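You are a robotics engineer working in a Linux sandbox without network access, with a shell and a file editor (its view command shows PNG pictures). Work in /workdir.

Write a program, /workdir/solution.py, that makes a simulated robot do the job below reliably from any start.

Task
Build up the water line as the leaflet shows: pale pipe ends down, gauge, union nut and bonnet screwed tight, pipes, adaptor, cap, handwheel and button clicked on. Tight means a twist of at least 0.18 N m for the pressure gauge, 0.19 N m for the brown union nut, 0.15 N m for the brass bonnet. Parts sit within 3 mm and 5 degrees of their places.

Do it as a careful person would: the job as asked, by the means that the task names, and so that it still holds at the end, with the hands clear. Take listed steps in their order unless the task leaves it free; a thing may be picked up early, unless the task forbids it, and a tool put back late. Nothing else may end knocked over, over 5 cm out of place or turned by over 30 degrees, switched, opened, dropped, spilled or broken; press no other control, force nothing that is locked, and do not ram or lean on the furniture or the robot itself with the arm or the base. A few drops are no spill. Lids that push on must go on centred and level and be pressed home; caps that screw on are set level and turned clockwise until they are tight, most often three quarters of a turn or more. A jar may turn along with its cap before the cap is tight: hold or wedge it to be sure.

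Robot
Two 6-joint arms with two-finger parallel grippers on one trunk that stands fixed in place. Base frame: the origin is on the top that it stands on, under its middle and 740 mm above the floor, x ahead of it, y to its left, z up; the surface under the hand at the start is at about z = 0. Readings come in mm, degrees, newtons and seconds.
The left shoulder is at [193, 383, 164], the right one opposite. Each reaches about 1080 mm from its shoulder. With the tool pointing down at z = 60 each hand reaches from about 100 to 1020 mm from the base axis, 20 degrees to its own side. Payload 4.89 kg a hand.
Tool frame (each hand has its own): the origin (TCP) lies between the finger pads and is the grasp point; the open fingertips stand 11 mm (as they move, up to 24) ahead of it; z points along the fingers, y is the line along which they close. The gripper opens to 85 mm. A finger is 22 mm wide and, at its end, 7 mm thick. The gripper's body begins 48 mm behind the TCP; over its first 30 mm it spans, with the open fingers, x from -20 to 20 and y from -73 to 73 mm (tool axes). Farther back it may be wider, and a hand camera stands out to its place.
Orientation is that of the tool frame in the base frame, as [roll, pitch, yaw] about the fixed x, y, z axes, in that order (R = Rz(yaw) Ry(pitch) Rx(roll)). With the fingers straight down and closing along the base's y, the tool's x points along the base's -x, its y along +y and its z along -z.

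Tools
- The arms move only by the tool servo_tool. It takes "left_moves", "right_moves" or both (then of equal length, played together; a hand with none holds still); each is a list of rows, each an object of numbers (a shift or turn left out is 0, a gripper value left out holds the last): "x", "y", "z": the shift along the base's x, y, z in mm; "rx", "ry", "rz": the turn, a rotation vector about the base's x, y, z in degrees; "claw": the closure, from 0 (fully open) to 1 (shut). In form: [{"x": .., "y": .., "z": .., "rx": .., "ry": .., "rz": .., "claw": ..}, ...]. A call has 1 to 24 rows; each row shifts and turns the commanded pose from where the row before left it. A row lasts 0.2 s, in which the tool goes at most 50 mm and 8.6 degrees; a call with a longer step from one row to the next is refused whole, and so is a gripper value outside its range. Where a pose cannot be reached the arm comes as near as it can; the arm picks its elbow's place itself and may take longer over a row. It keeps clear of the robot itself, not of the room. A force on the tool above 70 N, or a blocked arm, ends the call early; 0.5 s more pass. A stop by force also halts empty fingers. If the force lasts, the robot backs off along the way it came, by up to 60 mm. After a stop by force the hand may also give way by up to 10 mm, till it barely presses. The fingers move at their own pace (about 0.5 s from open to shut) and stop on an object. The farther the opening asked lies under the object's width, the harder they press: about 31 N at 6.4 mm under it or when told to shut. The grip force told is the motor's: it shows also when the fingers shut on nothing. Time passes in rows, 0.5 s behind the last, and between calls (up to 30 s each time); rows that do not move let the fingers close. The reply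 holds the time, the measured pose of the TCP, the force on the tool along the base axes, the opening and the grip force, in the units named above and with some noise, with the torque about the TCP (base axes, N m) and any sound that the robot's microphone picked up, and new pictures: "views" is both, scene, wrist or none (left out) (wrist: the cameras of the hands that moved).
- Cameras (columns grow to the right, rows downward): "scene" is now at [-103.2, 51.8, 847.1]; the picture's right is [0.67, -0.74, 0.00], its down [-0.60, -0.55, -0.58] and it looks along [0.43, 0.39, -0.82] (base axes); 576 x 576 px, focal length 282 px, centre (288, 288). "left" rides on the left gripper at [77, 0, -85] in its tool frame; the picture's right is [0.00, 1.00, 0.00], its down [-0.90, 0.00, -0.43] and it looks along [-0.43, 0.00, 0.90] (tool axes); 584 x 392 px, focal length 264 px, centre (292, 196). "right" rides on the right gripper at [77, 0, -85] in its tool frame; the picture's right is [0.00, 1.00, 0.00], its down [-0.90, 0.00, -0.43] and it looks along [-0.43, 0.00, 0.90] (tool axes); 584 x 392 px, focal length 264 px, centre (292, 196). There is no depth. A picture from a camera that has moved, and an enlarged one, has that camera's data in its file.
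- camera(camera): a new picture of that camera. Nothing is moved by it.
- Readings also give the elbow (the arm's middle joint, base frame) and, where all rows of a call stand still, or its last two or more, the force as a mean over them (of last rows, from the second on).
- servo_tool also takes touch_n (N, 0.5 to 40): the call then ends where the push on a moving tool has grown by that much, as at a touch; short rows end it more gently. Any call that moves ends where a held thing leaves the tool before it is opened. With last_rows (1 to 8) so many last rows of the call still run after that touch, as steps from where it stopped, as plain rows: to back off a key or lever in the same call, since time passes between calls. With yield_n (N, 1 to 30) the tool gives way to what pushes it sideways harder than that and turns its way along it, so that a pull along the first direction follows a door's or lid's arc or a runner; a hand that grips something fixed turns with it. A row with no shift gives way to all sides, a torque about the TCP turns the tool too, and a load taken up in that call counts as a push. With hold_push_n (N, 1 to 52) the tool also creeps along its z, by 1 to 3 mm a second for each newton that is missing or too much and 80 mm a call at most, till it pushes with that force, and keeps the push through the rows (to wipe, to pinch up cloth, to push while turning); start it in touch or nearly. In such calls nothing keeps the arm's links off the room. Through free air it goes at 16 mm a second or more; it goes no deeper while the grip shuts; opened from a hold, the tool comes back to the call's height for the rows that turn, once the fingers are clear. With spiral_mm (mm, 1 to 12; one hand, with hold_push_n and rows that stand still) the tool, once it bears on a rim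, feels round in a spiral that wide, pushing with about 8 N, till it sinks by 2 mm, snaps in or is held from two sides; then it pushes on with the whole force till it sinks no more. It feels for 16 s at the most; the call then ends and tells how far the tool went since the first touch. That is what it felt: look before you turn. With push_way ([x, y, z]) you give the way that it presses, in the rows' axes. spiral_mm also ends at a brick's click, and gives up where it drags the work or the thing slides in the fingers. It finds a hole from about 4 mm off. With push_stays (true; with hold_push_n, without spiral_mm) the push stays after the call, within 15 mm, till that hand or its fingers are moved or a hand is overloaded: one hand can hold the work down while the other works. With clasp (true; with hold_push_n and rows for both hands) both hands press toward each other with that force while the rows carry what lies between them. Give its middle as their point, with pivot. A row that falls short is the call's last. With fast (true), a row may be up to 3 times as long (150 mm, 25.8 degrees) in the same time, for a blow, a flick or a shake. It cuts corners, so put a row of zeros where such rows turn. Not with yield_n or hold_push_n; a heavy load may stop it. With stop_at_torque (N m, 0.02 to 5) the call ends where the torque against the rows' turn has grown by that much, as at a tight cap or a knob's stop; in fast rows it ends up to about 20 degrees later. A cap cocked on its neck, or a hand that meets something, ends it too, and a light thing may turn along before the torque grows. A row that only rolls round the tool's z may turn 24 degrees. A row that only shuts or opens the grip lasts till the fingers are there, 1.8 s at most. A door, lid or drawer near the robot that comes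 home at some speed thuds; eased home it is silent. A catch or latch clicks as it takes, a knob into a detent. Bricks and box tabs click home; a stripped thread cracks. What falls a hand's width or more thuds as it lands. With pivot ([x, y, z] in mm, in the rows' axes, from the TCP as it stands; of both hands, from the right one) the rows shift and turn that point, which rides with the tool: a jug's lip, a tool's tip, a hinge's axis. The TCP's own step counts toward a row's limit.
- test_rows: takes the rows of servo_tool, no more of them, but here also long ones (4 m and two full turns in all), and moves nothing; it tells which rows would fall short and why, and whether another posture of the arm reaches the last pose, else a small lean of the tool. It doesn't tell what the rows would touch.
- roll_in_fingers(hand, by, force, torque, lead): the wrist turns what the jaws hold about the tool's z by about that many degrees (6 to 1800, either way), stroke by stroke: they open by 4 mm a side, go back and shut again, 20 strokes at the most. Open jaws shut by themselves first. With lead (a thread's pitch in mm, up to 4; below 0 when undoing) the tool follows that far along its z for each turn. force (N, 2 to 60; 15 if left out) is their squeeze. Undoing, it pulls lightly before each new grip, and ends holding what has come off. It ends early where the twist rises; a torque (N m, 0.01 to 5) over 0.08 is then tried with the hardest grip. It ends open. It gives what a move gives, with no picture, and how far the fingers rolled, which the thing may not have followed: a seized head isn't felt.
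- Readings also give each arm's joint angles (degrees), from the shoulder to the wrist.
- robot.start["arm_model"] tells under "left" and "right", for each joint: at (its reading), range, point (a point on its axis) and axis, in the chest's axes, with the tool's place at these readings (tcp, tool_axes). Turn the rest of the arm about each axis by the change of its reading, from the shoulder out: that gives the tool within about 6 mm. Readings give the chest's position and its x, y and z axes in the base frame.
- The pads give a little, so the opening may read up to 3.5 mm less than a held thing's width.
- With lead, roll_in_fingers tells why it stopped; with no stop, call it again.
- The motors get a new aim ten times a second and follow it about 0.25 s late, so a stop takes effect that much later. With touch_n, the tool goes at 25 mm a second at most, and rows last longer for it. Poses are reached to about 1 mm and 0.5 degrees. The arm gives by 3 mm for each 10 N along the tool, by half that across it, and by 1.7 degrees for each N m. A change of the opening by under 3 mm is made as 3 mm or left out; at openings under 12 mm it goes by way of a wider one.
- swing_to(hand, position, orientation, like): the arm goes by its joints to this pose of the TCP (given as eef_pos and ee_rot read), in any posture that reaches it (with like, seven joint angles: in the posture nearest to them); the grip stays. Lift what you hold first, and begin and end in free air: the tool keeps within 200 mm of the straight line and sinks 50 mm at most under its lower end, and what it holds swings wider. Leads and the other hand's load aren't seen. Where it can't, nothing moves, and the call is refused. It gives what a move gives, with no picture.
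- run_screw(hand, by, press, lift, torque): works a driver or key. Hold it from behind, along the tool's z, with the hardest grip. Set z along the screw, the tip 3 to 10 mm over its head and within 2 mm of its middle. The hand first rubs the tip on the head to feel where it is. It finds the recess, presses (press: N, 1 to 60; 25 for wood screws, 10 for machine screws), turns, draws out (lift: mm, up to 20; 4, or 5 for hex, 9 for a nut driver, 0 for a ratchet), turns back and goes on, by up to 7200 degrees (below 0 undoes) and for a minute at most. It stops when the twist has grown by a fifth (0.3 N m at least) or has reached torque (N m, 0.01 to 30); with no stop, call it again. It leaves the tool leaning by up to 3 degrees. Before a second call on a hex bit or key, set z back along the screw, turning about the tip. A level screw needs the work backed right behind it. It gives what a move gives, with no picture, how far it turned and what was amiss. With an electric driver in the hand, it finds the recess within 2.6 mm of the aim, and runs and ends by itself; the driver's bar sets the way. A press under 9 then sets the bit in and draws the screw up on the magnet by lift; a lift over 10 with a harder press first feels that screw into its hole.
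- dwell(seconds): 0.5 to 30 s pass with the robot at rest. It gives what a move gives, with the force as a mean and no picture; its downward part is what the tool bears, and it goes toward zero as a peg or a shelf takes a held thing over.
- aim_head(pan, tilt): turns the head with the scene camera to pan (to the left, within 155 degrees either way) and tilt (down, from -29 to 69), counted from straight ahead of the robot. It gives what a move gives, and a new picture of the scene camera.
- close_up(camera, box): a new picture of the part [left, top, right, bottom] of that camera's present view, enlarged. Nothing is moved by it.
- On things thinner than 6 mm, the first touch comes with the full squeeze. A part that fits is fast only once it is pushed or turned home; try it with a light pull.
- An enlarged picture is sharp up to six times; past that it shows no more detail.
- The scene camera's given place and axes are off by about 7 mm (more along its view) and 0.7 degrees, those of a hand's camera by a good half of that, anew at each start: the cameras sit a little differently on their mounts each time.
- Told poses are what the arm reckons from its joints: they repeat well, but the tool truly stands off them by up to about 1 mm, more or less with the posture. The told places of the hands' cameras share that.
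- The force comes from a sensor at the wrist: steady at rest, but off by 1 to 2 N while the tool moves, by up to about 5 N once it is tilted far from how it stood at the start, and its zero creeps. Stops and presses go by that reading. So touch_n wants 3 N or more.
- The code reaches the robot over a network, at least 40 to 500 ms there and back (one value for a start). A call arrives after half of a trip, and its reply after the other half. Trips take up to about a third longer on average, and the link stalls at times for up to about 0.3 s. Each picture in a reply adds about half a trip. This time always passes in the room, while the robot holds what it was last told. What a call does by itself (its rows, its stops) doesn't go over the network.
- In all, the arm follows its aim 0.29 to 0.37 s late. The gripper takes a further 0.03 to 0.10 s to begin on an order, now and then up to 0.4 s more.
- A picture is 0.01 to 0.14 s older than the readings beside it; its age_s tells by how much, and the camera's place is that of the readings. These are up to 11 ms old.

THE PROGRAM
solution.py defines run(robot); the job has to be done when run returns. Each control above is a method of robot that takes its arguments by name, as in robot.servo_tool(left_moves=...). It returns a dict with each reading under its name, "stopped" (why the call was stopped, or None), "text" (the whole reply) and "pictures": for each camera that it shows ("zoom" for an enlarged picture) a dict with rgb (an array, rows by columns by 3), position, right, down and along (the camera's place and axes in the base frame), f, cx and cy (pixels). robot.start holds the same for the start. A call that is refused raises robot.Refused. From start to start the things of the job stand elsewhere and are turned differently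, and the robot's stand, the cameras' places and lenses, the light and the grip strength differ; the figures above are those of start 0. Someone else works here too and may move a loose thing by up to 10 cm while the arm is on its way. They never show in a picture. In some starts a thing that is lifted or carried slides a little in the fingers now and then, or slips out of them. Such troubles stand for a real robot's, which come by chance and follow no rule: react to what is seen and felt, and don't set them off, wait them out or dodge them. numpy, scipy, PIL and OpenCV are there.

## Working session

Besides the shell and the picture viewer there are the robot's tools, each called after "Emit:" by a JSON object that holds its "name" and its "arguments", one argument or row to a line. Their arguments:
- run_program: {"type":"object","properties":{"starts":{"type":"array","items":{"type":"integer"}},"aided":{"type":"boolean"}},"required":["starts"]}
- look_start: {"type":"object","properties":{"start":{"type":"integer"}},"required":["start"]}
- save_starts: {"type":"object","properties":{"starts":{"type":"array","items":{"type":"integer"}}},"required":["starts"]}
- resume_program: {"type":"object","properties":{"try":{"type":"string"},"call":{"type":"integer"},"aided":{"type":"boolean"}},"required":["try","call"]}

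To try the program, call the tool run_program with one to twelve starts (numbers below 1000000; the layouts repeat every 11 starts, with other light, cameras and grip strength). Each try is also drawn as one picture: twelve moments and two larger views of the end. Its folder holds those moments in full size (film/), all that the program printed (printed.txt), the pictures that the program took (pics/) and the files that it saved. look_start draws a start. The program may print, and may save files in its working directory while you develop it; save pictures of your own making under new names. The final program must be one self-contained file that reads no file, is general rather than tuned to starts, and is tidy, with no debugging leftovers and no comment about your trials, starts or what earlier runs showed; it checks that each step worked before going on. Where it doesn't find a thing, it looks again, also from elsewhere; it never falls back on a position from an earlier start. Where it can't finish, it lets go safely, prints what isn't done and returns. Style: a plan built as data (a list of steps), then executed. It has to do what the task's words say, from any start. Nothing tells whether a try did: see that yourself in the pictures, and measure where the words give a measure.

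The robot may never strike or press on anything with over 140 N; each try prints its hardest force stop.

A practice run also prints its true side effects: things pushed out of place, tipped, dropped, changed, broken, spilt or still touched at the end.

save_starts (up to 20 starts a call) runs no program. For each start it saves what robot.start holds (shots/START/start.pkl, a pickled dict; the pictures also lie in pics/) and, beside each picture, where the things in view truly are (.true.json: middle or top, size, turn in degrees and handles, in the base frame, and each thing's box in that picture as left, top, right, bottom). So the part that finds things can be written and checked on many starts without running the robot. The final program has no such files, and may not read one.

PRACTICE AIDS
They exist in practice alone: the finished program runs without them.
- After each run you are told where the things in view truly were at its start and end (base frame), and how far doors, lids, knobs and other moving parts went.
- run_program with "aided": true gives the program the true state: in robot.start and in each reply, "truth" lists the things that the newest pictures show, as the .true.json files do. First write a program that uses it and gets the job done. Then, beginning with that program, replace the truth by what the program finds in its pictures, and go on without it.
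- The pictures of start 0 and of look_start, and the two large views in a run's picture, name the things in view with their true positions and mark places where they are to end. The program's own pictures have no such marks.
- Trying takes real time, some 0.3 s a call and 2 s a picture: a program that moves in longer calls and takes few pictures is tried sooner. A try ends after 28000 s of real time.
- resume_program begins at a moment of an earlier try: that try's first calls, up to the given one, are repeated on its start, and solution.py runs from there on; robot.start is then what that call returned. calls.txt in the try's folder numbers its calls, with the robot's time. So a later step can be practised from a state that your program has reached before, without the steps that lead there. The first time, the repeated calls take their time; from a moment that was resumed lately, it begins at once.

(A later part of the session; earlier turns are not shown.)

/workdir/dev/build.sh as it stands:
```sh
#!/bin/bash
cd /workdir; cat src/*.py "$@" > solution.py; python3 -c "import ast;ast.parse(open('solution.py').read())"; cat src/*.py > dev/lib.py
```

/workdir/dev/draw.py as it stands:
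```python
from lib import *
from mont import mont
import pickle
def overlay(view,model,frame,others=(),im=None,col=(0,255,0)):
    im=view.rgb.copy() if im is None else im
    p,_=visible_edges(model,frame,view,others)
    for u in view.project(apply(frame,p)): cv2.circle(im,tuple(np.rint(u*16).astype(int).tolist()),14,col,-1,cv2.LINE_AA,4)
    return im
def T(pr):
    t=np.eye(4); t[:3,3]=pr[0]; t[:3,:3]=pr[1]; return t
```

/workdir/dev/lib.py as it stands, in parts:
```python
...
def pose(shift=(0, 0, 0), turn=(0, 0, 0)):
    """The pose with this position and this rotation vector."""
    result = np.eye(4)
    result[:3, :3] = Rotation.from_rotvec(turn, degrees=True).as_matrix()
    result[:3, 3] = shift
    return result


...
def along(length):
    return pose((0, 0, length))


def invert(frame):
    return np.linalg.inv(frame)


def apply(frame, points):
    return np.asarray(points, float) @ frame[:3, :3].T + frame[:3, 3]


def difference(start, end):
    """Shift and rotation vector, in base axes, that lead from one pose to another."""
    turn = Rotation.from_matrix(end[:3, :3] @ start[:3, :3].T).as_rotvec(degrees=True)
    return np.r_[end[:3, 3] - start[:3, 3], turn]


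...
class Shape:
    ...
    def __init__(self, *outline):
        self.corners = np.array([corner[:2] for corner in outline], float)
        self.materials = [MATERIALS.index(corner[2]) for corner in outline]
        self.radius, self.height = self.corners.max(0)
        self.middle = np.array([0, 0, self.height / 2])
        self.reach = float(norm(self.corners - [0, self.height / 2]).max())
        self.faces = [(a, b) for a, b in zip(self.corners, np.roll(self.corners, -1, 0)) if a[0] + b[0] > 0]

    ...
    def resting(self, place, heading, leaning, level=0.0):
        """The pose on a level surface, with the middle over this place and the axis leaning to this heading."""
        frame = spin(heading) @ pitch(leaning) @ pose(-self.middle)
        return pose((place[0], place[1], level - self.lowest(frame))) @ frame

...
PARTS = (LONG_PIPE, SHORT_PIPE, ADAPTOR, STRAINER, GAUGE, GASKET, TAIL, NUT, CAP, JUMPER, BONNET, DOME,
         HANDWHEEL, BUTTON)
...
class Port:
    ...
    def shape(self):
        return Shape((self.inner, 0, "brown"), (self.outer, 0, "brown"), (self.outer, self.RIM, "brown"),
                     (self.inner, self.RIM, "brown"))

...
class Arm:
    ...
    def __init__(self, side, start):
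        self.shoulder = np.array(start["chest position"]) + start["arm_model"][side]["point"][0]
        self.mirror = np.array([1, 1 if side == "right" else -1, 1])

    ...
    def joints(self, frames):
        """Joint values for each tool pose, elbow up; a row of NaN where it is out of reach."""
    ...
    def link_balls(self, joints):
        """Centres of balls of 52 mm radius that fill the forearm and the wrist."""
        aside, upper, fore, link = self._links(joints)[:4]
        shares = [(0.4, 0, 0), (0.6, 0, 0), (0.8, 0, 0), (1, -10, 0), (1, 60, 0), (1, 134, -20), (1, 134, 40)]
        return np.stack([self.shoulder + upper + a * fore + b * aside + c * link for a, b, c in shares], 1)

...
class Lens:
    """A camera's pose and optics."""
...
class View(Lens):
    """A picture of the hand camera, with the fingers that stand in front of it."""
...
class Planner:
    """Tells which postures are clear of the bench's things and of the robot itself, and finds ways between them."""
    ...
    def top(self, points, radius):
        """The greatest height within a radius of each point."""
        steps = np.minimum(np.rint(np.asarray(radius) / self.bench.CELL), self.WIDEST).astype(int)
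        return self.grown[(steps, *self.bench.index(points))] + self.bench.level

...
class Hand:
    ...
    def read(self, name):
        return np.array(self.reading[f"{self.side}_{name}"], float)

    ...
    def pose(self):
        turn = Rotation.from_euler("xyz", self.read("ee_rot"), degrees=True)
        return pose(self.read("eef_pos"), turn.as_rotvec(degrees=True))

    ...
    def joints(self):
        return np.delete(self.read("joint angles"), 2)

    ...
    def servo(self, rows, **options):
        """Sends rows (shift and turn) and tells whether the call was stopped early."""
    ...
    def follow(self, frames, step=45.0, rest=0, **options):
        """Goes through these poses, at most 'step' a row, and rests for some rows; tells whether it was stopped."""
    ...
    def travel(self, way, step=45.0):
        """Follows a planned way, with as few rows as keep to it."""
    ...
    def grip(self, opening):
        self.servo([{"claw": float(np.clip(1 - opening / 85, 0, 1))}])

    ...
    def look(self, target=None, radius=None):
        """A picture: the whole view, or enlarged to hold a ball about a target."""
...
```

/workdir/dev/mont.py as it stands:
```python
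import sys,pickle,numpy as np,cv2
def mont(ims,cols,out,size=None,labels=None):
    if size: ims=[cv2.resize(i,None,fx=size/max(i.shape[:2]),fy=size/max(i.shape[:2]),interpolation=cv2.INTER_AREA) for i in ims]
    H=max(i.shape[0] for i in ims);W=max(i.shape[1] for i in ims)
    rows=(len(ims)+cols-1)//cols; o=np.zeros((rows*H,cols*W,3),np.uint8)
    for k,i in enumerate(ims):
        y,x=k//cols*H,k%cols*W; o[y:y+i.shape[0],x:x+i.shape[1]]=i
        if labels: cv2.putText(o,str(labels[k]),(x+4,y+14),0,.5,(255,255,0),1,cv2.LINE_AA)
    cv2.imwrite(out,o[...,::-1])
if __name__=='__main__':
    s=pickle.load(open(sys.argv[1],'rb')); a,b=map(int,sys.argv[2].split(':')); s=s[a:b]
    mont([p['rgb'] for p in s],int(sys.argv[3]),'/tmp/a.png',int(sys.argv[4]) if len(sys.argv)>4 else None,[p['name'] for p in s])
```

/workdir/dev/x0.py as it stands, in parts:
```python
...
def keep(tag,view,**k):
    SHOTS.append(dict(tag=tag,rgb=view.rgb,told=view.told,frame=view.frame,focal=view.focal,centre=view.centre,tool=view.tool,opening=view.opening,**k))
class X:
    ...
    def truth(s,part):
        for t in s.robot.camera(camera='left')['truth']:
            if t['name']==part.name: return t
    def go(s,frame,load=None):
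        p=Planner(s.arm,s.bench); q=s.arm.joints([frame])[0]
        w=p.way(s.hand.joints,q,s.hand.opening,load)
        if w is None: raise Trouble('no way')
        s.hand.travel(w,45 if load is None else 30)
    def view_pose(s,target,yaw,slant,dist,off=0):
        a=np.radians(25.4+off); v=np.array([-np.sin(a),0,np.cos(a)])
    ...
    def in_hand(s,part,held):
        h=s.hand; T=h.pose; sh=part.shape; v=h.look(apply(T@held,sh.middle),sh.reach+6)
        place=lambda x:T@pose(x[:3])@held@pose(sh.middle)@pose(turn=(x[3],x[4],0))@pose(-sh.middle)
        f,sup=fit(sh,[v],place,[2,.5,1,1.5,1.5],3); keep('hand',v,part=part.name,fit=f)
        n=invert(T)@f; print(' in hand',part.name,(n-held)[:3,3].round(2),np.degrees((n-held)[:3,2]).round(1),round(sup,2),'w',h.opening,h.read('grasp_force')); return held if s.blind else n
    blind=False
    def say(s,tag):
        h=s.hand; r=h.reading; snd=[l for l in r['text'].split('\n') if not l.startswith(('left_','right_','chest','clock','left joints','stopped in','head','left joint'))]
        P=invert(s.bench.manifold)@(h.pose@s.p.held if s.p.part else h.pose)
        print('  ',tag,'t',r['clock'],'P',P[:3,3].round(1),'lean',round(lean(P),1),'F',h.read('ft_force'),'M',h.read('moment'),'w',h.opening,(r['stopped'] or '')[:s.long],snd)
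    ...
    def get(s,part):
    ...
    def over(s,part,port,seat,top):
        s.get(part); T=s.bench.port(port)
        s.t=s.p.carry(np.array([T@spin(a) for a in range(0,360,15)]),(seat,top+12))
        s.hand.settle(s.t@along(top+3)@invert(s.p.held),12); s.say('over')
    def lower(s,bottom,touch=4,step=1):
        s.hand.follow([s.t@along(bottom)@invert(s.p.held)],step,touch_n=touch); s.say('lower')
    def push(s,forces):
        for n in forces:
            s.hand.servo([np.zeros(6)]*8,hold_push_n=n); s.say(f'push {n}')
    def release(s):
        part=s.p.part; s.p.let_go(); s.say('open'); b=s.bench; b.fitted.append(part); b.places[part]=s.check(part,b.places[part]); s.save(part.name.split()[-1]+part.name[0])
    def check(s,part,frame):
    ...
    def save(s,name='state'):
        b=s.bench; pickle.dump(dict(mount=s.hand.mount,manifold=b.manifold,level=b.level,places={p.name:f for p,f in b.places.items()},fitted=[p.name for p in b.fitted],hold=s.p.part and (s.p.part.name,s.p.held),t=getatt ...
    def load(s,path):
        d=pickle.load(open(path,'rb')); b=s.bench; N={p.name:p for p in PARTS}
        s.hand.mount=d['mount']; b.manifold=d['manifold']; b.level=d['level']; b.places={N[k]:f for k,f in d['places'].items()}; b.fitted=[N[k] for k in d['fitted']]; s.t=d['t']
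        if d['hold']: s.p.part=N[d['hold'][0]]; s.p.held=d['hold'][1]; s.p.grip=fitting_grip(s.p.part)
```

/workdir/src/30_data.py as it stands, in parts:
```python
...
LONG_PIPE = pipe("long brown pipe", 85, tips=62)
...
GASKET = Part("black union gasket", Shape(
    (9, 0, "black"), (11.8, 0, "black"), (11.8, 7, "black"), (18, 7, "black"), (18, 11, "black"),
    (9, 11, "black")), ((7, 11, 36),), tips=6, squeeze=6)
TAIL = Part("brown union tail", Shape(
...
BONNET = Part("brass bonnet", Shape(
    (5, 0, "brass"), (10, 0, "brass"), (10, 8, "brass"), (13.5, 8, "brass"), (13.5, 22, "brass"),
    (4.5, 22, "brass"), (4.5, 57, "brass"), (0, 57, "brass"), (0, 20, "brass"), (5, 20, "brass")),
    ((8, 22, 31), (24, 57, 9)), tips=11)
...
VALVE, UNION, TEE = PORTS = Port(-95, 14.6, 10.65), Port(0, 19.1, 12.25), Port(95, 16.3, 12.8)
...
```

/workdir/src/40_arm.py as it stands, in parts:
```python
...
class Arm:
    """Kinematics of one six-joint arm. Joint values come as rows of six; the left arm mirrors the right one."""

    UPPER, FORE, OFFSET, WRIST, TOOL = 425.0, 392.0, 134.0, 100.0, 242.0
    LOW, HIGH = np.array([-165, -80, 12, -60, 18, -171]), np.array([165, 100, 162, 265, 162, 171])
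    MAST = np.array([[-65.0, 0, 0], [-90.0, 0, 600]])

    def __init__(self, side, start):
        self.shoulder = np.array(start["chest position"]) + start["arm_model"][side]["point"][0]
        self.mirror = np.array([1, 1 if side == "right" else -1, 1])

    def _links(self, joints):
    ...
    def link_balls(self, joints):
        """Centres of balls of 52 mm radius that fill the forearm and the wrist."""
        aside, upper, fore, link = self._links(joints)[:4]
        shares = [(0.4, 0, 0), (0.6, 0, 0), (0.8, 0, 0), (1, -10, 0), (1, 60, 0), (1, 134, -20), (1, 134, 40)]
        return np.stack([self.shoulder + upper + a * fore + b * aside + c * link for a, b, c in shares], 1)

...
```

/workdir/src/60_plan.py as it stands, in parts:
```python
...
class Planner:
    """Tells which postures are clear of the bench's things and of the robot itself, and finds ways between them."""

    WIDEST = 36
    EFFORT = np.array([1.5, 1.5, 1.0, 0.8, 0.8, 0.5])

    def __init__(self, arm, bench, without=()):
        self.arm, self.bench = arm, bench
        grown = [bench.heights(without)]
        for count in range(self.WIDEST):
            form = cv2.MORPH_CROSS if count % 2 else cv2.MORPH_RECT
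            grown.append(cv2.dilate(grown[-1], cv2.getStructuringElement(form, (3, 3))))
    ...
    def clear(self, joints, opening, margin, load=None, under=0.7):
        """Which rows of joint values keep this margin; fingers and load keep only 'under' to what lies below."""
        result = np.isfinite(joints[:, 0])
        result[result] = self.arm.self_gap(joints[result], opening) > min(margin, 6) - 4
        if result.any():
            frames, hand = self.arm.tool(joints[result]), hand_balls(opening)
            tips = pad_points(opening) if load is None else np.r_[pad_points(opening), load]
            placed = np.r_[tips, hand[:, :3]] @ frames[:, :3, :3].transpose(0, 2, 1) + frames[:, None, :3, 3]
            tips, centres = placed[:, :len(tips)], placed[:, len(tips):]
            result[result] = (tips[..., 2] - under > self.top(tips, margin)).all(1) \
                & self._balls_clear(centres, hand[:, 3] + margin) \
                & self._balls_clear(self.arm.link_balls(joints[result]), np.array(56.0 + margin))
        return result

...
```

```bash
cd /workdir/dev; cat > show.py <<'EOF'
import sys,pickle
from lib import *
from mont import mont
from draw import overlay
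N={p.name:p for p in PARTS}
def view(d):
    v=View.__new__(View); v.rgb=d['rgb']; v.told=d['told']; v.tool=d['tool']; v.opening=d['opening']
    Lens.__init__(v,d['frame'],d['focal'],d['centre'],np.array(d['rgb'].shape[1::-1])); return v
if __name__=='__main__':
    S=pickle.load(open(sys.argv[1],'rb')); S=[d for d in S if any(k in d['tag']+':'+d.get('part','') for k in sys.argv[2].split(','))]
    ov=len(sys.argv)<5
    ims=[(overlay(view(d),N[d['part']].shape,d['fit']) if ov and 'fit' in d else d['rgb']) for d in S]
    if len(sys.argv)>3 and sys.argv[3]!='-': ims=[i[:,60:-60] for i in ims]
    mont(ims,int(sys.argv[3]) if len(sys.argv)>3 and sys.argv[3]!='-' else 3,'/tmp/a.png',labels=[d['tag']+' '+d.get('part','') for d in S])
EOF
python3 show.py ../runs/009_start5/shots.pkl gasket 3; tail -8 ../runs/009_start5/calls.txt
```

```text
110 169.3 s servo_tool
111 171.7 s servo_tool
112 174.1 s servo_tool
113 176.4 s servo_tool
114 178.8 s servo_tool
115 180.4 s servo_tool
116 182.4 s servo_tool
117 186.2 s servo_tool
```

View /tmp/a.png

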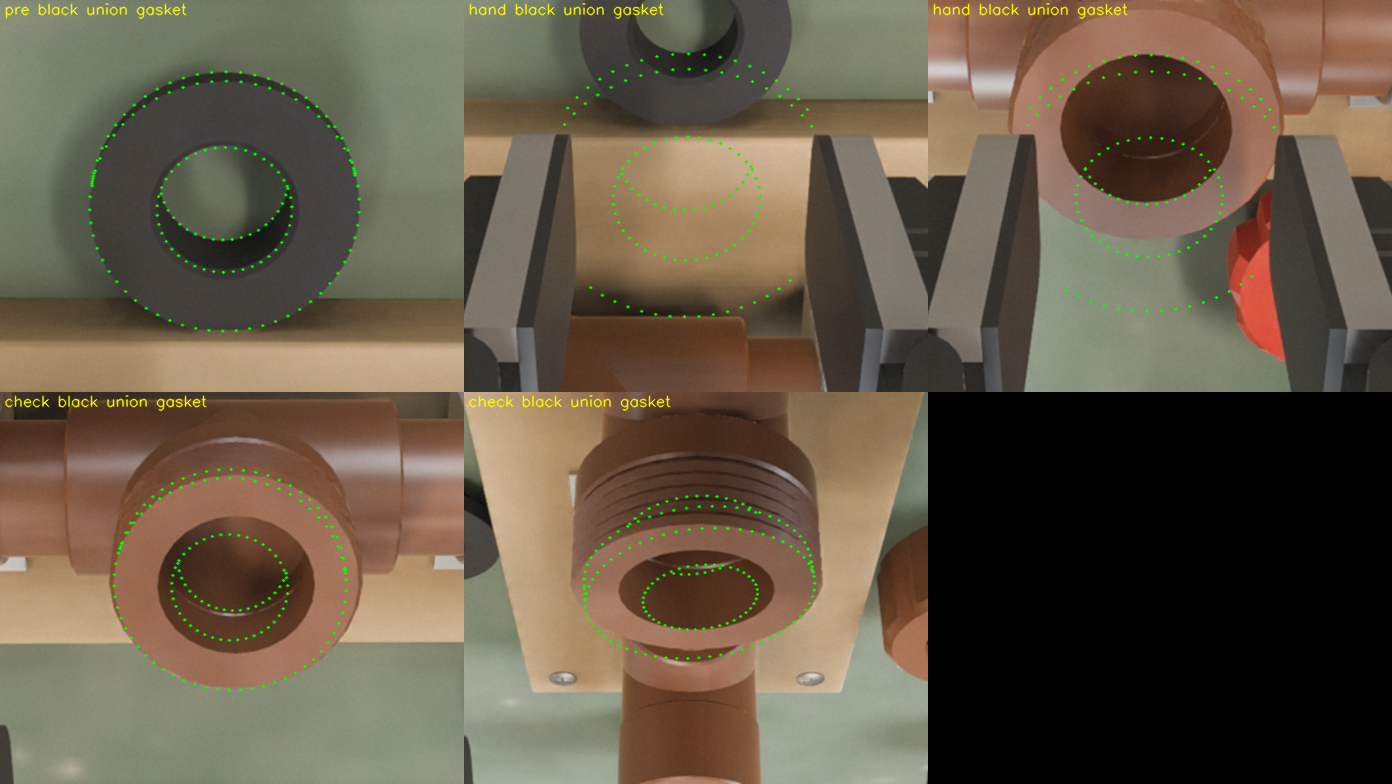

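```bash
cd /workdir; sed -n 44,66p runs/009_start5/calls.txt; ls runs/009_start5
```

```text
44 59.6 s servo_tool
45 61.5 s servo_tool
46 63.0 s servo_tool
47 63.1 s close_up
48 67.4 s servo_tool
49 67.6 s close_up
50 68.0 s camera
51 69.3 s servo_tool
52 74.3 s servo_tool
53 74.5 s camera
54 74.8 s close_up
55 76.5 s servo_tool
56 77.6 s servo_tool
57 79.9 s servo_tool
58 81.0 s servo_tool
59 82.5 s servo_tool
60 84.3 s servo_tool
61 84.5 s close_up
62 87.0 s servo_tool
63 87.2 s close_up
64 88.7 s servo_tool
65 89.9 s servo_tool
66 92.9 s servo_tool
calls.txt
film
film.png
gasketb.pkl
jumperb.pkl
pics
printed.txt
shots.pkl
solution.py
state.pkl
```

```bash
cd /workdir; cat > dev/x1.py <<'EOF'
def run(robot):
    s=X(robot,'/workdir/runs/009_start5/jumperb.pkl'); h=s.hand
    def snap(t):
        keep(t,h.look(apply(h.pose,[0,0,20]),30)); s.say(t); print('    grip',h.read('grasp_force'),s.truth(GASKET))
    try:
        snap('start')
        for w in (33,30,27,24):
            h.grip(w); h.servo([np.zeros(6)]*3); snap(f'w{w}')
        for k in range(4):
            h.follow([along(4)@h.aim],2,rest=1); snap(f'up{k}')
    finally: s.save()
EOF
dev/build.sh dev/x0.py dev/x1.py
```

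```text
(no output)
```

Emit:
{"name": "resume_program", "arguments": {
  "try": "009_start5",
  "call": 57,
  "aided": true
}}

```text
start 5: the program ran to its end; ended at 101 s after 30 calls; force stops 0; side effects: wl gasket is still touched; picture: runs/010_start5/film.png
truly, at the start (base frame, mm): orange strainer washer middle [475.0, 490.0, 8.0], turned 168.0 degrees; black union gasket middle [403.0, 503.0, 6.0], turned -70.0 degrees; brown union tail middle [344.0, 634.0, 18.0], turned -17.0 degrees; brass jumper middle [407.0, 274.0, 15.0], turned 95.0 degrees; chrome cover dome middle [219.0, 141.0, 12.0], turned -123.0 degrees; long brown pipe middle [298.0, 744.0, 13.0], turned 79.0 degrees; blue adaptor middle [465.0, 640.0, 17.0], turned 85.0 degrees; brass bonnet middle [518.0, 125.0, 13.0], turned 47.0 degrees; brown union nut middle [263.0, 529.0, 12.0], turned 106.0 degrees; pressure gauge middle [152.0, 650.0, 23.0], turned -35.0 degrees; short brown pipe middle [467.0, 354.0, 13.0], turned -153.0 degrees; red handwheel middle [271.0, 381.0, 11.0], turned -10.0 degrees; white test cap middle [232.0, 636.0, 13.0], turned -93.0 degrees; blue index button middle [293.0, 160.0, 7.0], turned -154.0 degrees; red cement tile middle [440.0, -5.0, 8.0], turned -85.0 degrees; blue cement tile middle [355.0, -5.0, 8.0], turned 94.0 degrees
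truly, at the end (base frame, mm): orange strainer washer middle [475.0, 490.0, 8.0], turned 168.0 degrees; black union gasket middle [403.0, 502.0, 21.0], turned -74.0 degrees; brown union tail middle [344.0, 634.0, 18.0], turned -17.0 degrees; long brown pipe middle [298.0, 744.0, 13.0], turned 79.0 degrees; blue adaptor middle [465.0, 640.0, 17.0], turned 85.0 degrees; brass bonnet middle [518.0, 125.0, 13.0], turned 47.0 degrees; brown union nut middle [263.0, 529.0, 12.0], turned 106.0 degrees; pressure gauge middle [152.0, 650.0, 23.0], turned -35.0 degrees; short brown pipe middle [467.0, 354.0, 13.0], turned -153.0 degrees; red handwheel middle [271.0, 381.0, 11.0], turned -10.0 degrees; white test cap middle [232.0, 636.0, 13.0], turned -93.0 degrees; leaflet middle [617.0, 435.0, 133.0], turned -91.0 degrees; orange socket tester middle [300.0, 825.0, 35.0], turned -90.0 degrees; white dimmer knob middle [230.0, 820.0, 8.0], turned -90.0 degrees; leaflet middle [614.0, -280.0, 133.0], turned -90.0 degrees; blue dimmer module middle [230.0, 890.0, 21.0], turned -85.0 degrees
   start t 79.9 P [63.8 77.2 29.4] lean 179.8 F [-0.2  0.1  0.6] M [-0.04 -0.03  0.  ] w 48.0  []
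    grip 0.0 {'name': 'black union gasket', 'centre': [403.0, 503.0, 6.0], 'size': [36.0, 36.0, 11.0], 'yaw': -70.0, 'tilt': 0, 'foot_top_z': [0.0, 11.0]}
   w33 t 83.0 P [63.8 77.2 29.5] lean 179.8 F [-0.1  0.1  0.4] M [-0.05 -0.02  0.01] w 33.3  []
    grip 1.7 {'name': 'black union gasket', 'centre': [403.0, 502.0, 6.0], 'size': [36.0, 36.0, 11.0], 'yaw': -72.0, 'tilt': 0, 'foot_top_z': [0.0, 11.0]}
   w30 t 85.9 P [63.8 77.3 29.6] lean 179.8 F [-0.3  0.2  0.9] M [-0.04 -0.08  0.01] w 27.9  []
    grip 2.0 {'name': 'black union gasket', 'centre': [403.0, 502.0, 6.0], 'size': [36.0, 36.0, 11.0], 'yaw': -73.0, 'tilt': 0, 'foot_top_z': [0.0, 11.0]}
   w27 t 88.8 P [63.8 77.2 29.6] lean 179.8 F [-0.3  0.4  0.9] M [-0.06 -0.06  0.02] w 27.9  []
    grip 3.0 {'name': 'black union gasket', 'centre': [403.0, 502.0, 6.0], 'size': [36.0, 36.0, 11.0], 'yaw': -73.0, 'tilt': 0, 'foot_top_z': [0.0, 11.0]}
   w24 t 91.7 P [63.8 77.2 29.9] lean 179.8 F [-0.6  0.1  1.7] M [-0.07 -0.09  0.  ] w 22.8  []
    grip 6.5 {'name': 'black union gasket', 'centre': [403.0, 502.0, 6.0], 'size': [36.0, 36.0, 11.0], 'yaw': -74.0, 'tilt': 0, 'foot_top_z': [0.0, 11.0]}
   up0 t 93.9 P [63.7 77.2 33.2] lean 179.8 F [-0.1  0.  -0.1] M [-0.02 -0.03 -0.02] w 22.8  []
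    grip 6.3 {'name': 'black union gasket', 'centre': [403.0, 502.0, 9.0], 'size': [36.0, 36.0, 11.0], 'yaw': -74.0, 'tilt': 0, 'foot_top_z': [3.0, 14.0]}
   up1 t 96.0 P [63.7 77.3 37.4] lean 179.8 F [-0.6 -0.1 -0.3] M [ 0.   -0.11 -0.02] w 22.8  []
    grip 5.7 {'name': 'black union gasket', 'centre': [403.0, 502.0, 13.0], 'size': [36.0, 36.0, 11.0], 'yaw': -74.0, 'tilt': 0, 'foot_top_z': [7.0, 18.0]}
   up2 t 98.2 P [63.5 77.1 41.6] lean 179.8 F [-0.3 -0.1 -0.3] M [ 0.   -0.08 -0.02] w 22.8  []
    grip 6.0 {'name': 'black union gasket', 'centre': [403.0, 502.0, 17.0], 'size': [36.0, 36.0, 11.0], 'yaw': -74.0, 'tilt': 0, 'foot_top_z': [12.0, 23.0]}
   up3 t 100.4 P [63.6 77.  44.7] lean 179.8 F [-0.2 -0.1 -0.2] M [-0.01 -0.03 -0.02] w 22.8  []
    grip 5.9 {'name': 'black union gasket', 'centre': [403.0, 502.0, 21.0], 'size': [36.0, 36.0, 11.0], 'yaw': -74.0, 'tilt': 0, 'foot_top_z': [15.0, 26.0]}
```

```bash
cd /workdir/dev; python3 show.py ../runs/010_start5/shots.pkl start,w3,w2,up0,up3 4
```

```text
(no output)
```

View /tmp/a.png

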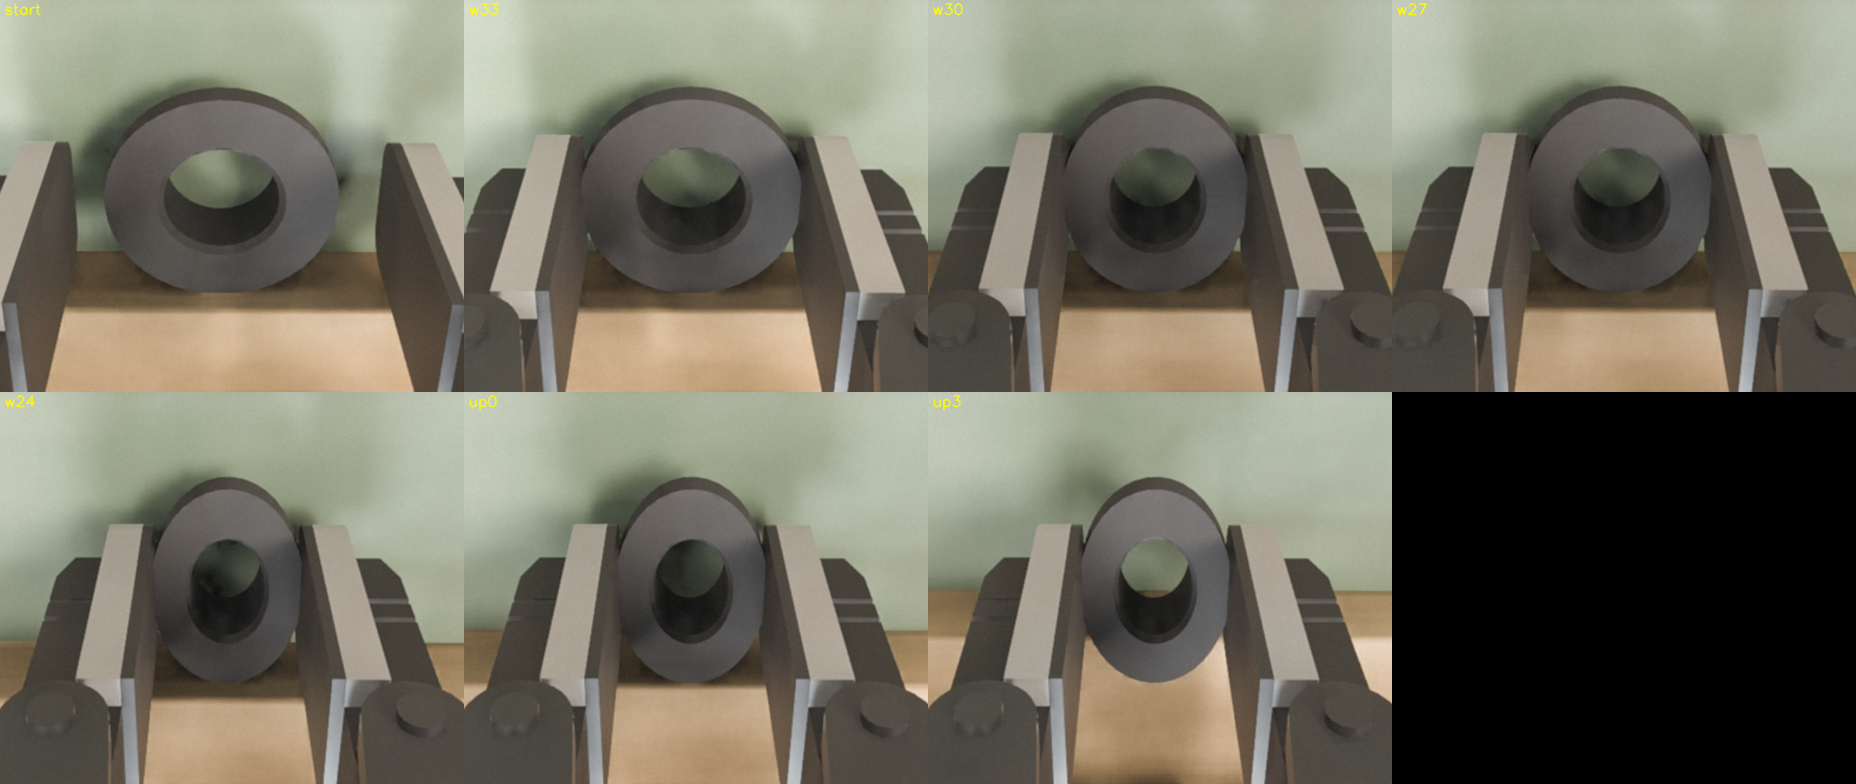

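```bash
cd /workdir; sed -i 's/((7, 11, 36),), tips=6, squeeze=6/((7, 11, 36),), tips=6, squeeze=12/' src/30_data.py
python3 - <<'EOF'
s=open('dev/x0.py').read()
s=s.replace("place=lambda x:T@pose(x[:3])@held@","Q=np.diag([1,h.opening/36 if part is GASKET else 1,1,1]); place=lambda x:T@Q@pose(x[:3])@held@")
s=s.replace("n=invert(T)@f; print","n=invert(T@Q)@f; print")
s=s.replace("        s.hand.travel(w,45 if load is None else 30)\n","""        try: s.hand.travel(w,45 if load is None else 30)
        except Trouble as e: print(e,difference(s.hand.pose,frame).round(1),q.round(),s.hand.reading['text']); raise
""")
open('dev/x0.py','w').write(s)
EOF
cat > dev/x1.py <<'EOF'
def run(robot):
    s=X(robot,'/workdir/runs/009_start5/state.pkl'); h=s.hand
    try:
        try: s.check(LONG_PIPE,s.bench.places[LONG_PIPE])
        except Trouble: pass
        s.bench.places[GASKET]=GASKET.shape.resting((403,501),0,0); s.bench.fitted.remove(GASKET)
        s.over(GASKET,UNION,64,70); s.lower(62); h.follow([along(.5)@h.aim]); s.release()
        s.over(BONNET,VALVE,62,84); s.lower(60); s.save('bonnet_on')
    finally: s.save()
EOF
dev/build.sh dev/x0.py dev/x1.py
```

```text
(no output)
```

Emit:
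{"name": "resume_program", "arguments": {
  "try": "009_start5",
  "call": 116,
  "aided": true
}}

```text
start 5: the program crashed; ended at 292 s after 64 calls; force stops 0; side effects: wl bonnet is still touched; picture: runs/011_start5/film.png
truly, at the start (base frame, mm): orange strainer washer middle [475.0, 490.0, 8.0], turned 168.0 degrees; black union gasket middle [403.0, 503.0, 6.0], turned -70.0 degrees; brown union tail middle [344.0, 634.0, 18.0], turned -17.0 degrees; brass jumper middle [407.0, 274.0, 15.0], turned 95.0 degrees; chrome cover dome middle [219.0, 141.0, 12.0], turned -123.0 degrees; long brown pipe middle [298.0, 744.0, 13.0], turned 79.0 degrees; blue adaptor middle [465.0, 640.0, 17.0], turned 85.0 degrees; brass bonnet middle [518.0, 125.0, 13.0], turned 47.0 degrees; brown union nut middle [263.0, 529.0, 12.0], turned 106.0 degrees; pressure gauge middle [152.0, 650.0, 23.0], turned -35.0 degrees; short brown pipe middle [467.0, 354.0, 13.0], turned -153.0 degrees; red handwheel middle [271.0, 381.0, 11.0], turned -10.0 degrees; white test cap middle [232.0, 636.0, 13.0], turned -93.0 degrees; blue index button middle [293.0, 160.0, 7.0], turned -154.0 degrees; red cement tile middle [440.0, -5.0, 8.0], turned -85.0 degrees; blue cement tile middle [355.0, -5.0, 8.0], turned 94.0 degrees
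truly, at the end (base frame, mm): orange strainer washer middle [475.0, 490.0, 8.0], turned 168.0 degrees; black union gasket middle [339.0, 424.0, 69.0], turned 0.0 degrees; brown union tail middle [344.0, 634.0, 18.0], turned -17.0 degrees; brass jumper middle [340.0, 331.0, 69.0], turned 110.0 degrees; chrome cover dome middle [219.0, 141.0, 12.0], turned -123.0 degrees; long brown pipe middle [340.0, 520.0, 95.0], turned 152.0 degrees; blue adaptor middle [465.0, 640.0, 17.0], turned 85.0 degrees; brass bonnet middle [441.0, 192.0, 42.0], turned 0.0 degrees; brown union nut middle [263.0, 529.0, 12.0], turned 106.0 degrees; pressure gauge middle [152.0, 650.0, 23.0], turned -35.0 degrees; short brown pipe middle [467.0, 354.0, 13.0], turned -153.0 degrees; red handwheel middle [271.0, 381.0, 11.0], turned -10.0 degrees; white test cap middle [232.0, 636.0, 13.0], turned -93.0 degrees; blue index button middle [293.0, 160.0, 7.0], turned -154.0 degrees; red cement tile middle [440.0, -5.0, 8.0], turned -85.0 degrees; blue cement tile middle [355.0, -5.0, 8.0], turned 94.0 degrees
union gasket [ 0.31 -0.25 -0.2 ] [ 1.4 -0.5  0. ] 0.8 w 24.0 4.8
 in hand black union gasket [ 1.03  0.37 -1.29] [ 2.5 -0.3  0.1] 0.85 w 24.0 4.2
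   over t 247.3 P [ 0.2 -0.1 72.5] lean 0.1 F [-0.6 -0.4  0.5] M [ 0.07 -0.09 -0.01] w 24.0  []
   lower t 250.0 P [ 0.7  0.  66.7] lean 0.1 F [-0.4 -0.2  1. ] M [ 0.02 -0.07 -0.01] w 24.0 stopped in row 10 (left hand): the force on the tool changed []
   open t 254.1 P [ -4.7  -4.5 145.2] lean 176.0 F [-0.8 -0.2 -0.4] M [ 0.04 -0.12 -0.02] w 48.0  []
 CHECK black union gasket [-0.53 -0.55 63.3 ] lean 0.8 0.78 truth ([339.0, 424.0, 69.0], [63.0, 74.0], 0, 0.0) clock 264.4
 measured brass bonnet [ 0.03 -0.61  0.19] 0.59
 in hand brass bonnet [-0.48  1.19  0.47] [-0.4 -1.2 -0.6] 0.7 w 30.9 40.5
 in hand brass bonnet [ 2.05 -0.57  0.73] [-0.2 -0.  -0.3] 0.67 w 30.9 40.4
TROUBLE stopped in row 6 (left hand): the arm was blocked (forearm on something outside); the commanded pose is now the measured one
Traceback (most recent call last):
  File "solution.py", line 1107, in run
    s.over(BONNET,VALVE,62,84); s.lower(60); s.save('bonnet_on')
    ~~~~~~^^^^^^^^^^^^^^^^^^^^
  File "solution.py", line 1072, in over
    s.get(part); T=s.bench.port(port)
    ~~~~~^^^^^^
  File "solution.py", line 1067, in get
    s.p.stand_up(part); f=s.bench.places[part]; s.say('stood'); print('  stood lean',round(lean(f),1),f[:3,3].round(1)); s.bench.places[part]=part.shape.resting(apply(f,part.shape.middle),0,part.shape.settles[int(lean(f))],s.bench.level)
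    ~~~~~~~~~~~~^^^^^^
  File "solution.py", line 976, in stand_up
    self.hand.follow([along(-3) @ target @ invert(self.held)], 0.8, touch_n=3)
    ~~~~~~~~~~~~~~~~^^^^^^^^^^^^^^^^^^^^^^^^^^^^^^^^^^^^^^^^^^^^^^^^^^^^^^^^^^
  File "solution.py", line 817, in follow
    return any(self.servo(rows[first:first + 24], **options) for first in range(0, len(rows), 24))
  File "solution.py", line 817, in <genexpr>
    return any(self.servo(rows[first:first + 24], **options) for first in range(0, len(rows), 24))
               ~~~~~~~~~~^^^^^^^^^^^^^^^^^^^^^^^^^^^^^^^^^^^
  File "solution.py", line 805, in servo
    raise Trouble(stopped)
<run_path>.Trouble: stopped in row 6 (left hand): the arm was blocked (forearm on something outside); the commanded pose is now the measured one
```

```bash
cd /workdir; head -32 runs/011_start5/printed.txt | cut -c1-420
```

```text
 CHECK long brown pipe [ 0.99 95.33 52.64] lean 0.5 0.77 truth ([340.0, 520.0, 95.0], [52.0, 137.0], 0, 152.0) clock 191.0
 measured black union gasket [ 0.12 -0.29  0.19] 0.84
 in hand black union gasket [ 0.13  0.77 -0.82] [-1.1  0.2  0.3] 0.78 w 23.1 5.3
 in hand black union gasket [-0.66 -1.08  0.2 ] [-0.2 -0.4  0.1] 0.69 w 23.1 4.7
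   stood t 227.8 P [ 92.2 134.   77. ] lean 163.7 F [-0.3 -0.1  0.8] M [ 0.09 -0.06 -0.03] w 48.0  []
  stood lean 0.2 [430.9 541.1   1. ]
 measured black union gasket [ 0.2  -0.51  0.  ] 0.97
 in hand black union gasket [ 0.31 -0.25 -0.2 ] [ 1.4 -0.5  0. ] 0.8 w 24.0 4.8
 in hand black union gasket [ 1.03  0.37 -1.29] [ 2.5 -0.3  0.1] 0.85 w 24.0 4.2
   over t 247.3 P [ 0.2 -0.1 72.5] lean 0.1 F [-0.6 -0.4  0.5] M [ 0.07 -0.09 -0.01] w 24.0  []
   lower t 250.0 P [ 0.7  0.  66.7] lean 0.1 F [-0.4 -0.2  1. ] M [ 0.02 -0.07 -0.01] w 24.0 stopped in row 10 (left hand): the force on the tool changed []
   open t 254.1 P [ -4.7  -4.5 145.2] lean 176.0 F [-0.8 -0.2 -0.4] M [ 0.04 -0.12 -0.02] w 48.0  []
 CHECK black union gasket [-0.53 -0.55 63.3 ] lean 0.8 0.78 truth ([339.0, 424.0, 69.0], [63.0, 74.0], 0, 0.0) clock 264.4
 measured brass bonnet [ 0.03 -0.61  0.19] 0.59
 in hand brass bonnet [-0.48  1.19  0.47] [-0.4 -1.2 -0.6] 0.7 w 30.9 40.5
 in hand brass bonnet [ 2.05 -0.57  0.73] [-0.2 -0.  -0.3] 0.67 w 30.9 40.4
TROUBLE stopped in row 6 (left hand): the arm was blocked (forearm on something outside); the commanded pose is now the measured one
Traceback (most recent call last):
  File "solution.py", line 1107, in run
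    s.over(BONNET,VALVE,62,84); s.lower(60); s.save('bonnet_on')
    ~~~~~~^^^^^^^^^^^^^^^^^^^^
  File "solution.py", line 1072, in over
    s.get(part); T=s.bench.port(port)
    ~~~~~^^^^^^
  File "solution.py", line 1067, in get
    s.p.stand_up(part); f=s.bench.places[part]; s.say('stood'); print('  stood lean',round(lean(f),1),f[:3,3].round(1)); s.bench.places[part]=part.shape.resting(apply(f,part.shape.middle),0,part.shape.settles[int(lean(f))],s.bench.level)
    ~~~~~~~~~~~~^^^^^^
  File "solution.py", line 976, in stand_up
```

View /workdir/runs/011_start5/film.png

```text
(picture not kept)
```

```bash
cd /workdir; tail -4 runs/011_start5/calls.txt; cat > dev/x1.py <<'EOF'
def run(robot):
    s=X(robot,'/workdir/runs/011_start5/state.pkl'); h=s.hand
    print(h.reading['text']); q=h.joints[None]
    B=h.arm.link_balls(q)[0]; p=Planner(h.arm,s.bench)
    print(B.round(), p.top(B,56), p.top(B,72), {k.name:v[:3,3].round() for k,v in s.bench.places.items()})
    r=robot.aim_head(pan=-30,tilt=55)
    print(r['pictures']['scene']['position'])
EOF
dev/build.sh dev/x0.py dev/x1.py
```

```text
177 286.0 s close_up
178 287.8 s servo_tool
179 288.9 s servo_tool
180 291.6 s servo_tool
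```

Emit:
{"name": "resume_program", "arguments": {
  "try": "011_start5",
  "call": 179,
  "aided": true
}}

```text
start 5: the program crashed; ended at 289 s after 1 calls; force stops 0; side effects: wl riser is still touched; wl bonnet is still touched; picture: runs/012_start5/film.png
truly, at the start (base frame, mm): orange strainer washer middle [475.0, 490.0, 8.0], turned 168.0 degrees; black union gasket middle [403.0, 503.0, 6.0], turned -70.0 degrees; brown union tail middle [344.0, 634.0, 18.0], turned -17.0 degrees; brass jumper middle [407.0, 274.0, 15.0], turned 95.0 degrees; chrome cover dome middle [219.0, 141.0, 12.0], turned -123.0 degrees; long brown pipe middle [298.0, 744.0, 13.0], turned 79.0 degrees; blue adaptor middle [465.0, 640.0, 17.0], turned 85.0 degrees; brass bonnet middle [518.0, 125.0, 13.0], turned 47.0 degrees; brown union nut middle [263.0, 529.0, 12.0], turned 106.0 degrees; pressure gauge middle [152.0, 650.0, 23.0], turned -35.0 degrees; short brown pipe middle [467.0, 354.0, 13.0], turned -153.0 degrees; red handwheel middle [271.0, 381.0, 11.0], turned -10.0 degrees; white test cap middle [232.0, 636.0, 13.0], turned -93.0 degrees; blue index button middle [293.0, 160.0, 7.0], turned -154.0 degrees; red cement tile middle [440.0, -5.0, 8.0], turned -85.0 degrees; blue cement tile middle [355.0, -5.0, 8.0], turned 94.0 degrees
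truly, at the end (base frame, mm): orange strainer washer middle [475.0, 490.0, 8.0], turned 168.0 degrees; black union gasket middle [339.0, 424.0, 69.0], turned 0.0 degrees; brown union tail middle [344.0, 634.0, 18.0], turned -17.0 degrees; chrome cover dome middle [219.0, 141.0, 12.0], turned -123.0 degrees; long brown pipe middle [340.0, 520.0, 95.0], turned 152.0 degrees; blue adaptor middle [465.0, 640.0, 17.0], turned 85.0 degrees; brown union nut middle [263.0, 529.0, 12.0], turned 106.0 degrees; pressure gauge middle [152.0, 650.0, 23.0], turned -35.0 degrees; short brown pipe middle [467.0, 354.0, 13.0], turned -153.0 degrees; red handwheel middle [271.0, 381.0, 11.0], turned -10.0 degrees; white test cap middle [232.0, 636.0, 13.0], turned -93.0 degrees; blue index button middle [293.0, 160.0, 7.0], turned -154.0 degrees; red cement tile middle [440.0, -5.0, 8.0], turned -85.0 degrees; blue cement tile middle [355.0, -5.0, 8.0], turned 94.0 degrees; leaflet middle [617.0, 435.0, 133.0], turned -91.0 degrees; blue cement tile middle [440.0, -90.0, 8.0], turned 3.0 degrees
clock: 288.9
left_eef_pos: [441.6, 208.9, 29.7]
left_ee_rot: [-177.8, -58.8, -92.1]
left_ft_force: [-0.9, 0.0, 2.3]
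left_moment: [0.47, -0.06, 0.13]
left_width: 30.9
left_grasp_force: 40.9
left_joint angles: [-20.1, 17.5, 0.0, 141.5, 130.0, 36.3, 54.1]
left_elbow: [183.1, 457.0, 568.9]
right_eef_pos: [399.5, -419.8, 349.8]
right_ee_rot: [179.9, 0.1, 180.0]
right_ft_force: [-0.4, 0.0, -0.6]
right_moment: [-0.01, -0.06, 0.01]
right_width: 85.2
right_grasp_force: 0.0
right_joint angles: [-23.3, -24.8, 0.0, 108.6, 83.9, 89.9, -23.3]
right_elbow: [-101.0, -342.9, 550.1]
left joints allow a turn about the tool's z of: [230.0, -120.0]
the left forearm leant on something, up to 16 N
chest position: [0.2, 0.0, 164.0]
chest axes: [[1.0, 0.0, 0.0002], [0.0, 1.0, 0.0002], [-0.0002, -0.0002, 1.0]]
[[233. 483. 423.]
 [259. 493. 350.]
 [286. 503. 277.]
 [309. 522. 203.]
 [333. 456. 203.]
 [342. 380. 213.]
 [391. 398. 184.]] [ 23.19445518  23.19445518 136.19445518 136.19445518 136.19445518
  84.19445518  75.19445518] [ 23.19445518 136.19445518 136.19445518 136.19445518 136.19445518
  84.19445518  75.19445518] {'orange strainer washer': array([475., 489.,   0.]), 'brown union tail': array([344., 633.,   0.]), 'chrome cover dome': array([219., 140.,   0.]), 'blue adaptor': array([467., 660.,  17.]), 'brown union nut': array([263., 528.,   0.]), 'pressure gauge': array([152., 649.,   0.]), 'short brown pipe': array([444., 341.,  12.]), 'red handwheel': array([271., 380.,   0.]), 'white test cap': array([232., 635.,   0.]), 'blue index button': array([293., 159.,   0.]), 'brass jumper': array([340., 330.,  55.]), 'long brown pipe': array([341., 521.,  51.]), 'black union gasket': array([340., 423.,  63.])}
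Traceback (most recent call last):
  File "solution.py", line 1105, in run
    r=robot.aim_head(pan=-30,tilt=55)
Refused: no such method
```

```bash
cd /workdir; python3 - <<'EOF'
s=open('src/40_arm.py').read()
s=s.replace('"""Centres of balls of 52 mm radius that fill the forearm and the wrist."""','"""Centres of balls of the radius LINK that fill the forearm and the wrist."""')
s=s.replace("shares = [(0.4, 0, 0), (0.6, 0, 0), (0.8, 0, 0), (1, -10, 0), (1, 60, 0), (1, 134, -20), (1, 134, 40)]",
"shares = [(0.4, 0, 0), (0.6, 0, 0), (0.8, 0, 0), (1.03, -10, 0), (1, 60, 0), (1, 134, -20), (1, 134, 40)]")
s=s.replace("UPPER, FORE, OFFSET, WRIST, TOOL = 425.0, 392.0, 134.0, 100.0, 242.0","UPPER, FORE, OFFSET, WRIST, TOOL, LINK = 425.0, 392.0, 134.0, 100.0, 242.0, 72.0")
open('src/40_arm.py','w').write(s)
s=open('src/60_plan.py').read()
s=s.replace("np.array(56.0 + margin)","np.array(Arm.LINK + margin)").replace("WIDEST = 36","WIDEST = 44")
open('src/60_plan.py','w').write(s)
s=open('dev/x0.py').read()
s=s.replace("[2,.5,1,1.5,1.5],3)","[2,.5,1,.3,.7],3)")
s=s.replace("""            s.hand.servo([np.zeros(6)]*8,hold_push_n=n); s.say(f'push {n}')""","""            s.hand.follow([along(-n*.3-8)@s.hand.aim],1.2,touch_n=n); s.say(f'push {n}')""")
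s=s.replace("'head','left joint'","'head'")
open('dev/x0.py','w').write(s)
EOF
grep -n "" runs/011_start5/calls.txt | sed -n 160,168p; ls runs/011_start5
cat > dev/x1.py <<'EOF'
def run(robot):
    s=X(robot,'/workdir/runs/011_start5/gasketb.pkl'); h=s.hand
    try:
        s.over(BONNET,VALVE,62,84); s.lower(60); s.save('bonnet_on')
    finally: s.save()
EOF
dev/build.sh dev/x0.py dev/x1.py
```

```text
160:160 259.7 s servo_tool
161:161 259.9 s close_up
162:162 264.4 s servo_tool
163:163 264.6 s close_up
164:164 265.0 s camera
165:165 266.8 s servo_tool
166:166 270.0 s servo_tool
167:167 270.2 s camera
168:168 270.5 s close_up
calls.txt
film
film.png
gasketb.pkl
pics
printed.txt
shots.pkl
solution.py
state.pkl
```

Emit:
{"name": "resume_program", "arguments": {
  "try": "011_start5",
  "call": 164,
  "aided": true
}}

```text
start 5: the program crashed; ended at 281 s after 11 calls; force stops 0; side effects: wl bonnet is still touched; picture: runs/013_start5/film.png
truly, at the start (base frame, mm): orange strainer washer middle [475.0, 490.0, 8.0], turned 168.0 degrees; black union gasket middle [403.0, 503.0, 6.0], turned -70.0 degrees; brown union tail middle [344.0, 634.0, 18.0], turned -17.0 degrees; brass jumper middle [407.0, 274.0, 15.0], turned 95.0 degrees; chrome cover dome middle [219.0, 141.0, 12.0], turned -123.0 degrees; long brown pipe middle [298.0, 744.0, 13.0], turned 79.0 degrees; blue adaptor middle [465.0, 640.0, 17.0], turned 85.0 degrees; brass bonnet middle [518.0, 125.0, 13.0], turned 47.0 degrees; brown union nut middle [263.0, 529.0, 12.0], turned 106.0 degrees; pressure gauge middle [152.0, 650.0, 23.0], turned -35.0 degrees; short brown pipe middle [467.0, 354.0, 13.0], turned -153.0 degrees; red handwheel middle [271.0, 381.0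, 11.0], turned -10.0 degrees; white test cap middle [232.0, 636.0, 13.0], turned -93.0 degrees; blue index button middle [293.0, 160.0, 7.0], turned -154.0 degrees; red cement tile middle [440.0, -5.0, 8.0], turned -85.0 degrees; blue cement tile middle [355.0, -5.0, 8.0], turned 94.0 degrees
truly, at the end (base frame, mm): orange strainer washer middle [475.0, 490.0, 8.0], turned 168.0 degrees; black union gasket middle [339.0, 424.0, 69.0], turned 0.0 degrees; brown union tail middle [344.0, 634.0, 18.0], turned -17.0 degrees; brass jumper middle [340.0, 331.0, 69.0], turned 110.0 degrees; chrome cover dome middle [219.0, 141.0, 12.0], turned -123.0 degrees; long brown pipe middle [340.0, 520.0, 95.0], turned 152.0 degrees; blue adaptor middle [465.0, 640.0, 17.0], turned 85.0 degrees; brass bonnet middle [517.0, 125.0, 65.0], turned 47.0 degrees; brown union nut middle [263.0, 529.0, 12.0], turned 106.0 degrees; pressure gauge middle [152.0, 650.0, 23.0], turned -35.0 degrees; short brown pipe middle [467.0, 354.0, 13.0], turned -153.0 degrees; red handwheel middle [271.0, 381.0, 11.0], turned -10.0 degrees; white test cap middle [232.0, 636.0, 13.0], turned -93.0 degrees; blue index button middle [293.0, 160.0, 7.0], turned -154.0 degrees; red cement tile middle [440.0, -5.0, 8.0], turned -85.0 degrees; blue cement tile middle [355.0, -5.0, 8.0], turned 94.0 degrees
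 measured brass bonnet [ 0.3  -0.64  0.19] 0.61
 in hand brass bonnet [-1.08  0.67 -0.2 ] [-0.   0.1 -0. ] 0.95 w 8.7 40.8
TROUBLE there is no room for the hand with the brass bonnet
Traceback (most recent call last):
  File "solution.py", line 1103, in run
    s.over(BONNET,VALVE,62,84); s.lower(60); s.save('bonnet_on')
    ~~~~~~^^^^^^^^^^^^^^^^^^^^
  File "solution.py", line 1072, in over
    s.get(part); T=s.bench.port(port)
    ~~~~~^^^^^^
  File "solution.py", line 1067, in get
    s.p.stand_up(part); f=s.bench.places[part]; s.say('stood'); print('  stood lean',round(lean(f),1),f[:3,3].round(1)); s.bench.places[part]=part.shape.resting(apply(f,part.shape.middle),0,part.shape.settles[int(lean(f))],s.bench.level)
    ~~~~~~~~~~~~^^^^^^
  File "solution.py", line 974, in stand_up
    target = self.carry(targets, (1, 30))
  File "solution.py", line 919, in carry
    raise Trouble(f"there is no room for the hand with the {self.part.name}")
<run_path>.Trouble: there is no room for the hand with the brass bonnet
```

```bash
cd /workdir; cat runs/013_start5/printed.txt | cut -c1-300; cd dev;  python3 show.py ../runs/013_start5/shots.pkl bonnet 4
```

```text
 measured brass bonnet [ 0.3  -0.64  0.19] 0.61
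 in hand brass bonnet [-1.08  0.67 -0.2 ] [-0.   0.1 -0. ] 0.95 w 8.7 40.8
TROUBLE there is no room for the hand with the brass bonnet
Traceback (most recent call last):
  File "solution.py", line 1103, in run
    s.over(BONNET,VALVE,62,84); s.lower(60); s.save('bonnet_on')
    ~~~~~~^^^^^^^^^^^^^^^^^^^^
  File "solution.py", line 1072, in over
    s.get(part); T=s.bench.port(port)
    ~~~~~^^^^^^
  File "solution.py", line 1067, in get
    s.p.stand_up(part); f=s.bench.places[part]; s.say('stood'); print('  stood lean',round(lean(f),1),f[:3,3].round(1)); s.bench.places[part]=part.shape.resting(apply(f,part.shape.middle),0,part.shape.settles[int(lean(f))],s.bench.level)
    ~~~~~~~~~~~~^^^^^^
  File "solution.py", line 974, in stand_up
    target = self.carry(targets, (1, 30))
  File "solution.py", line 919, in carry
    raise Trouble(f"there is no room for the hand with the {self.part.name}")
<run_path>.Trouble: there is no room for the hand with the brass bonnet
```

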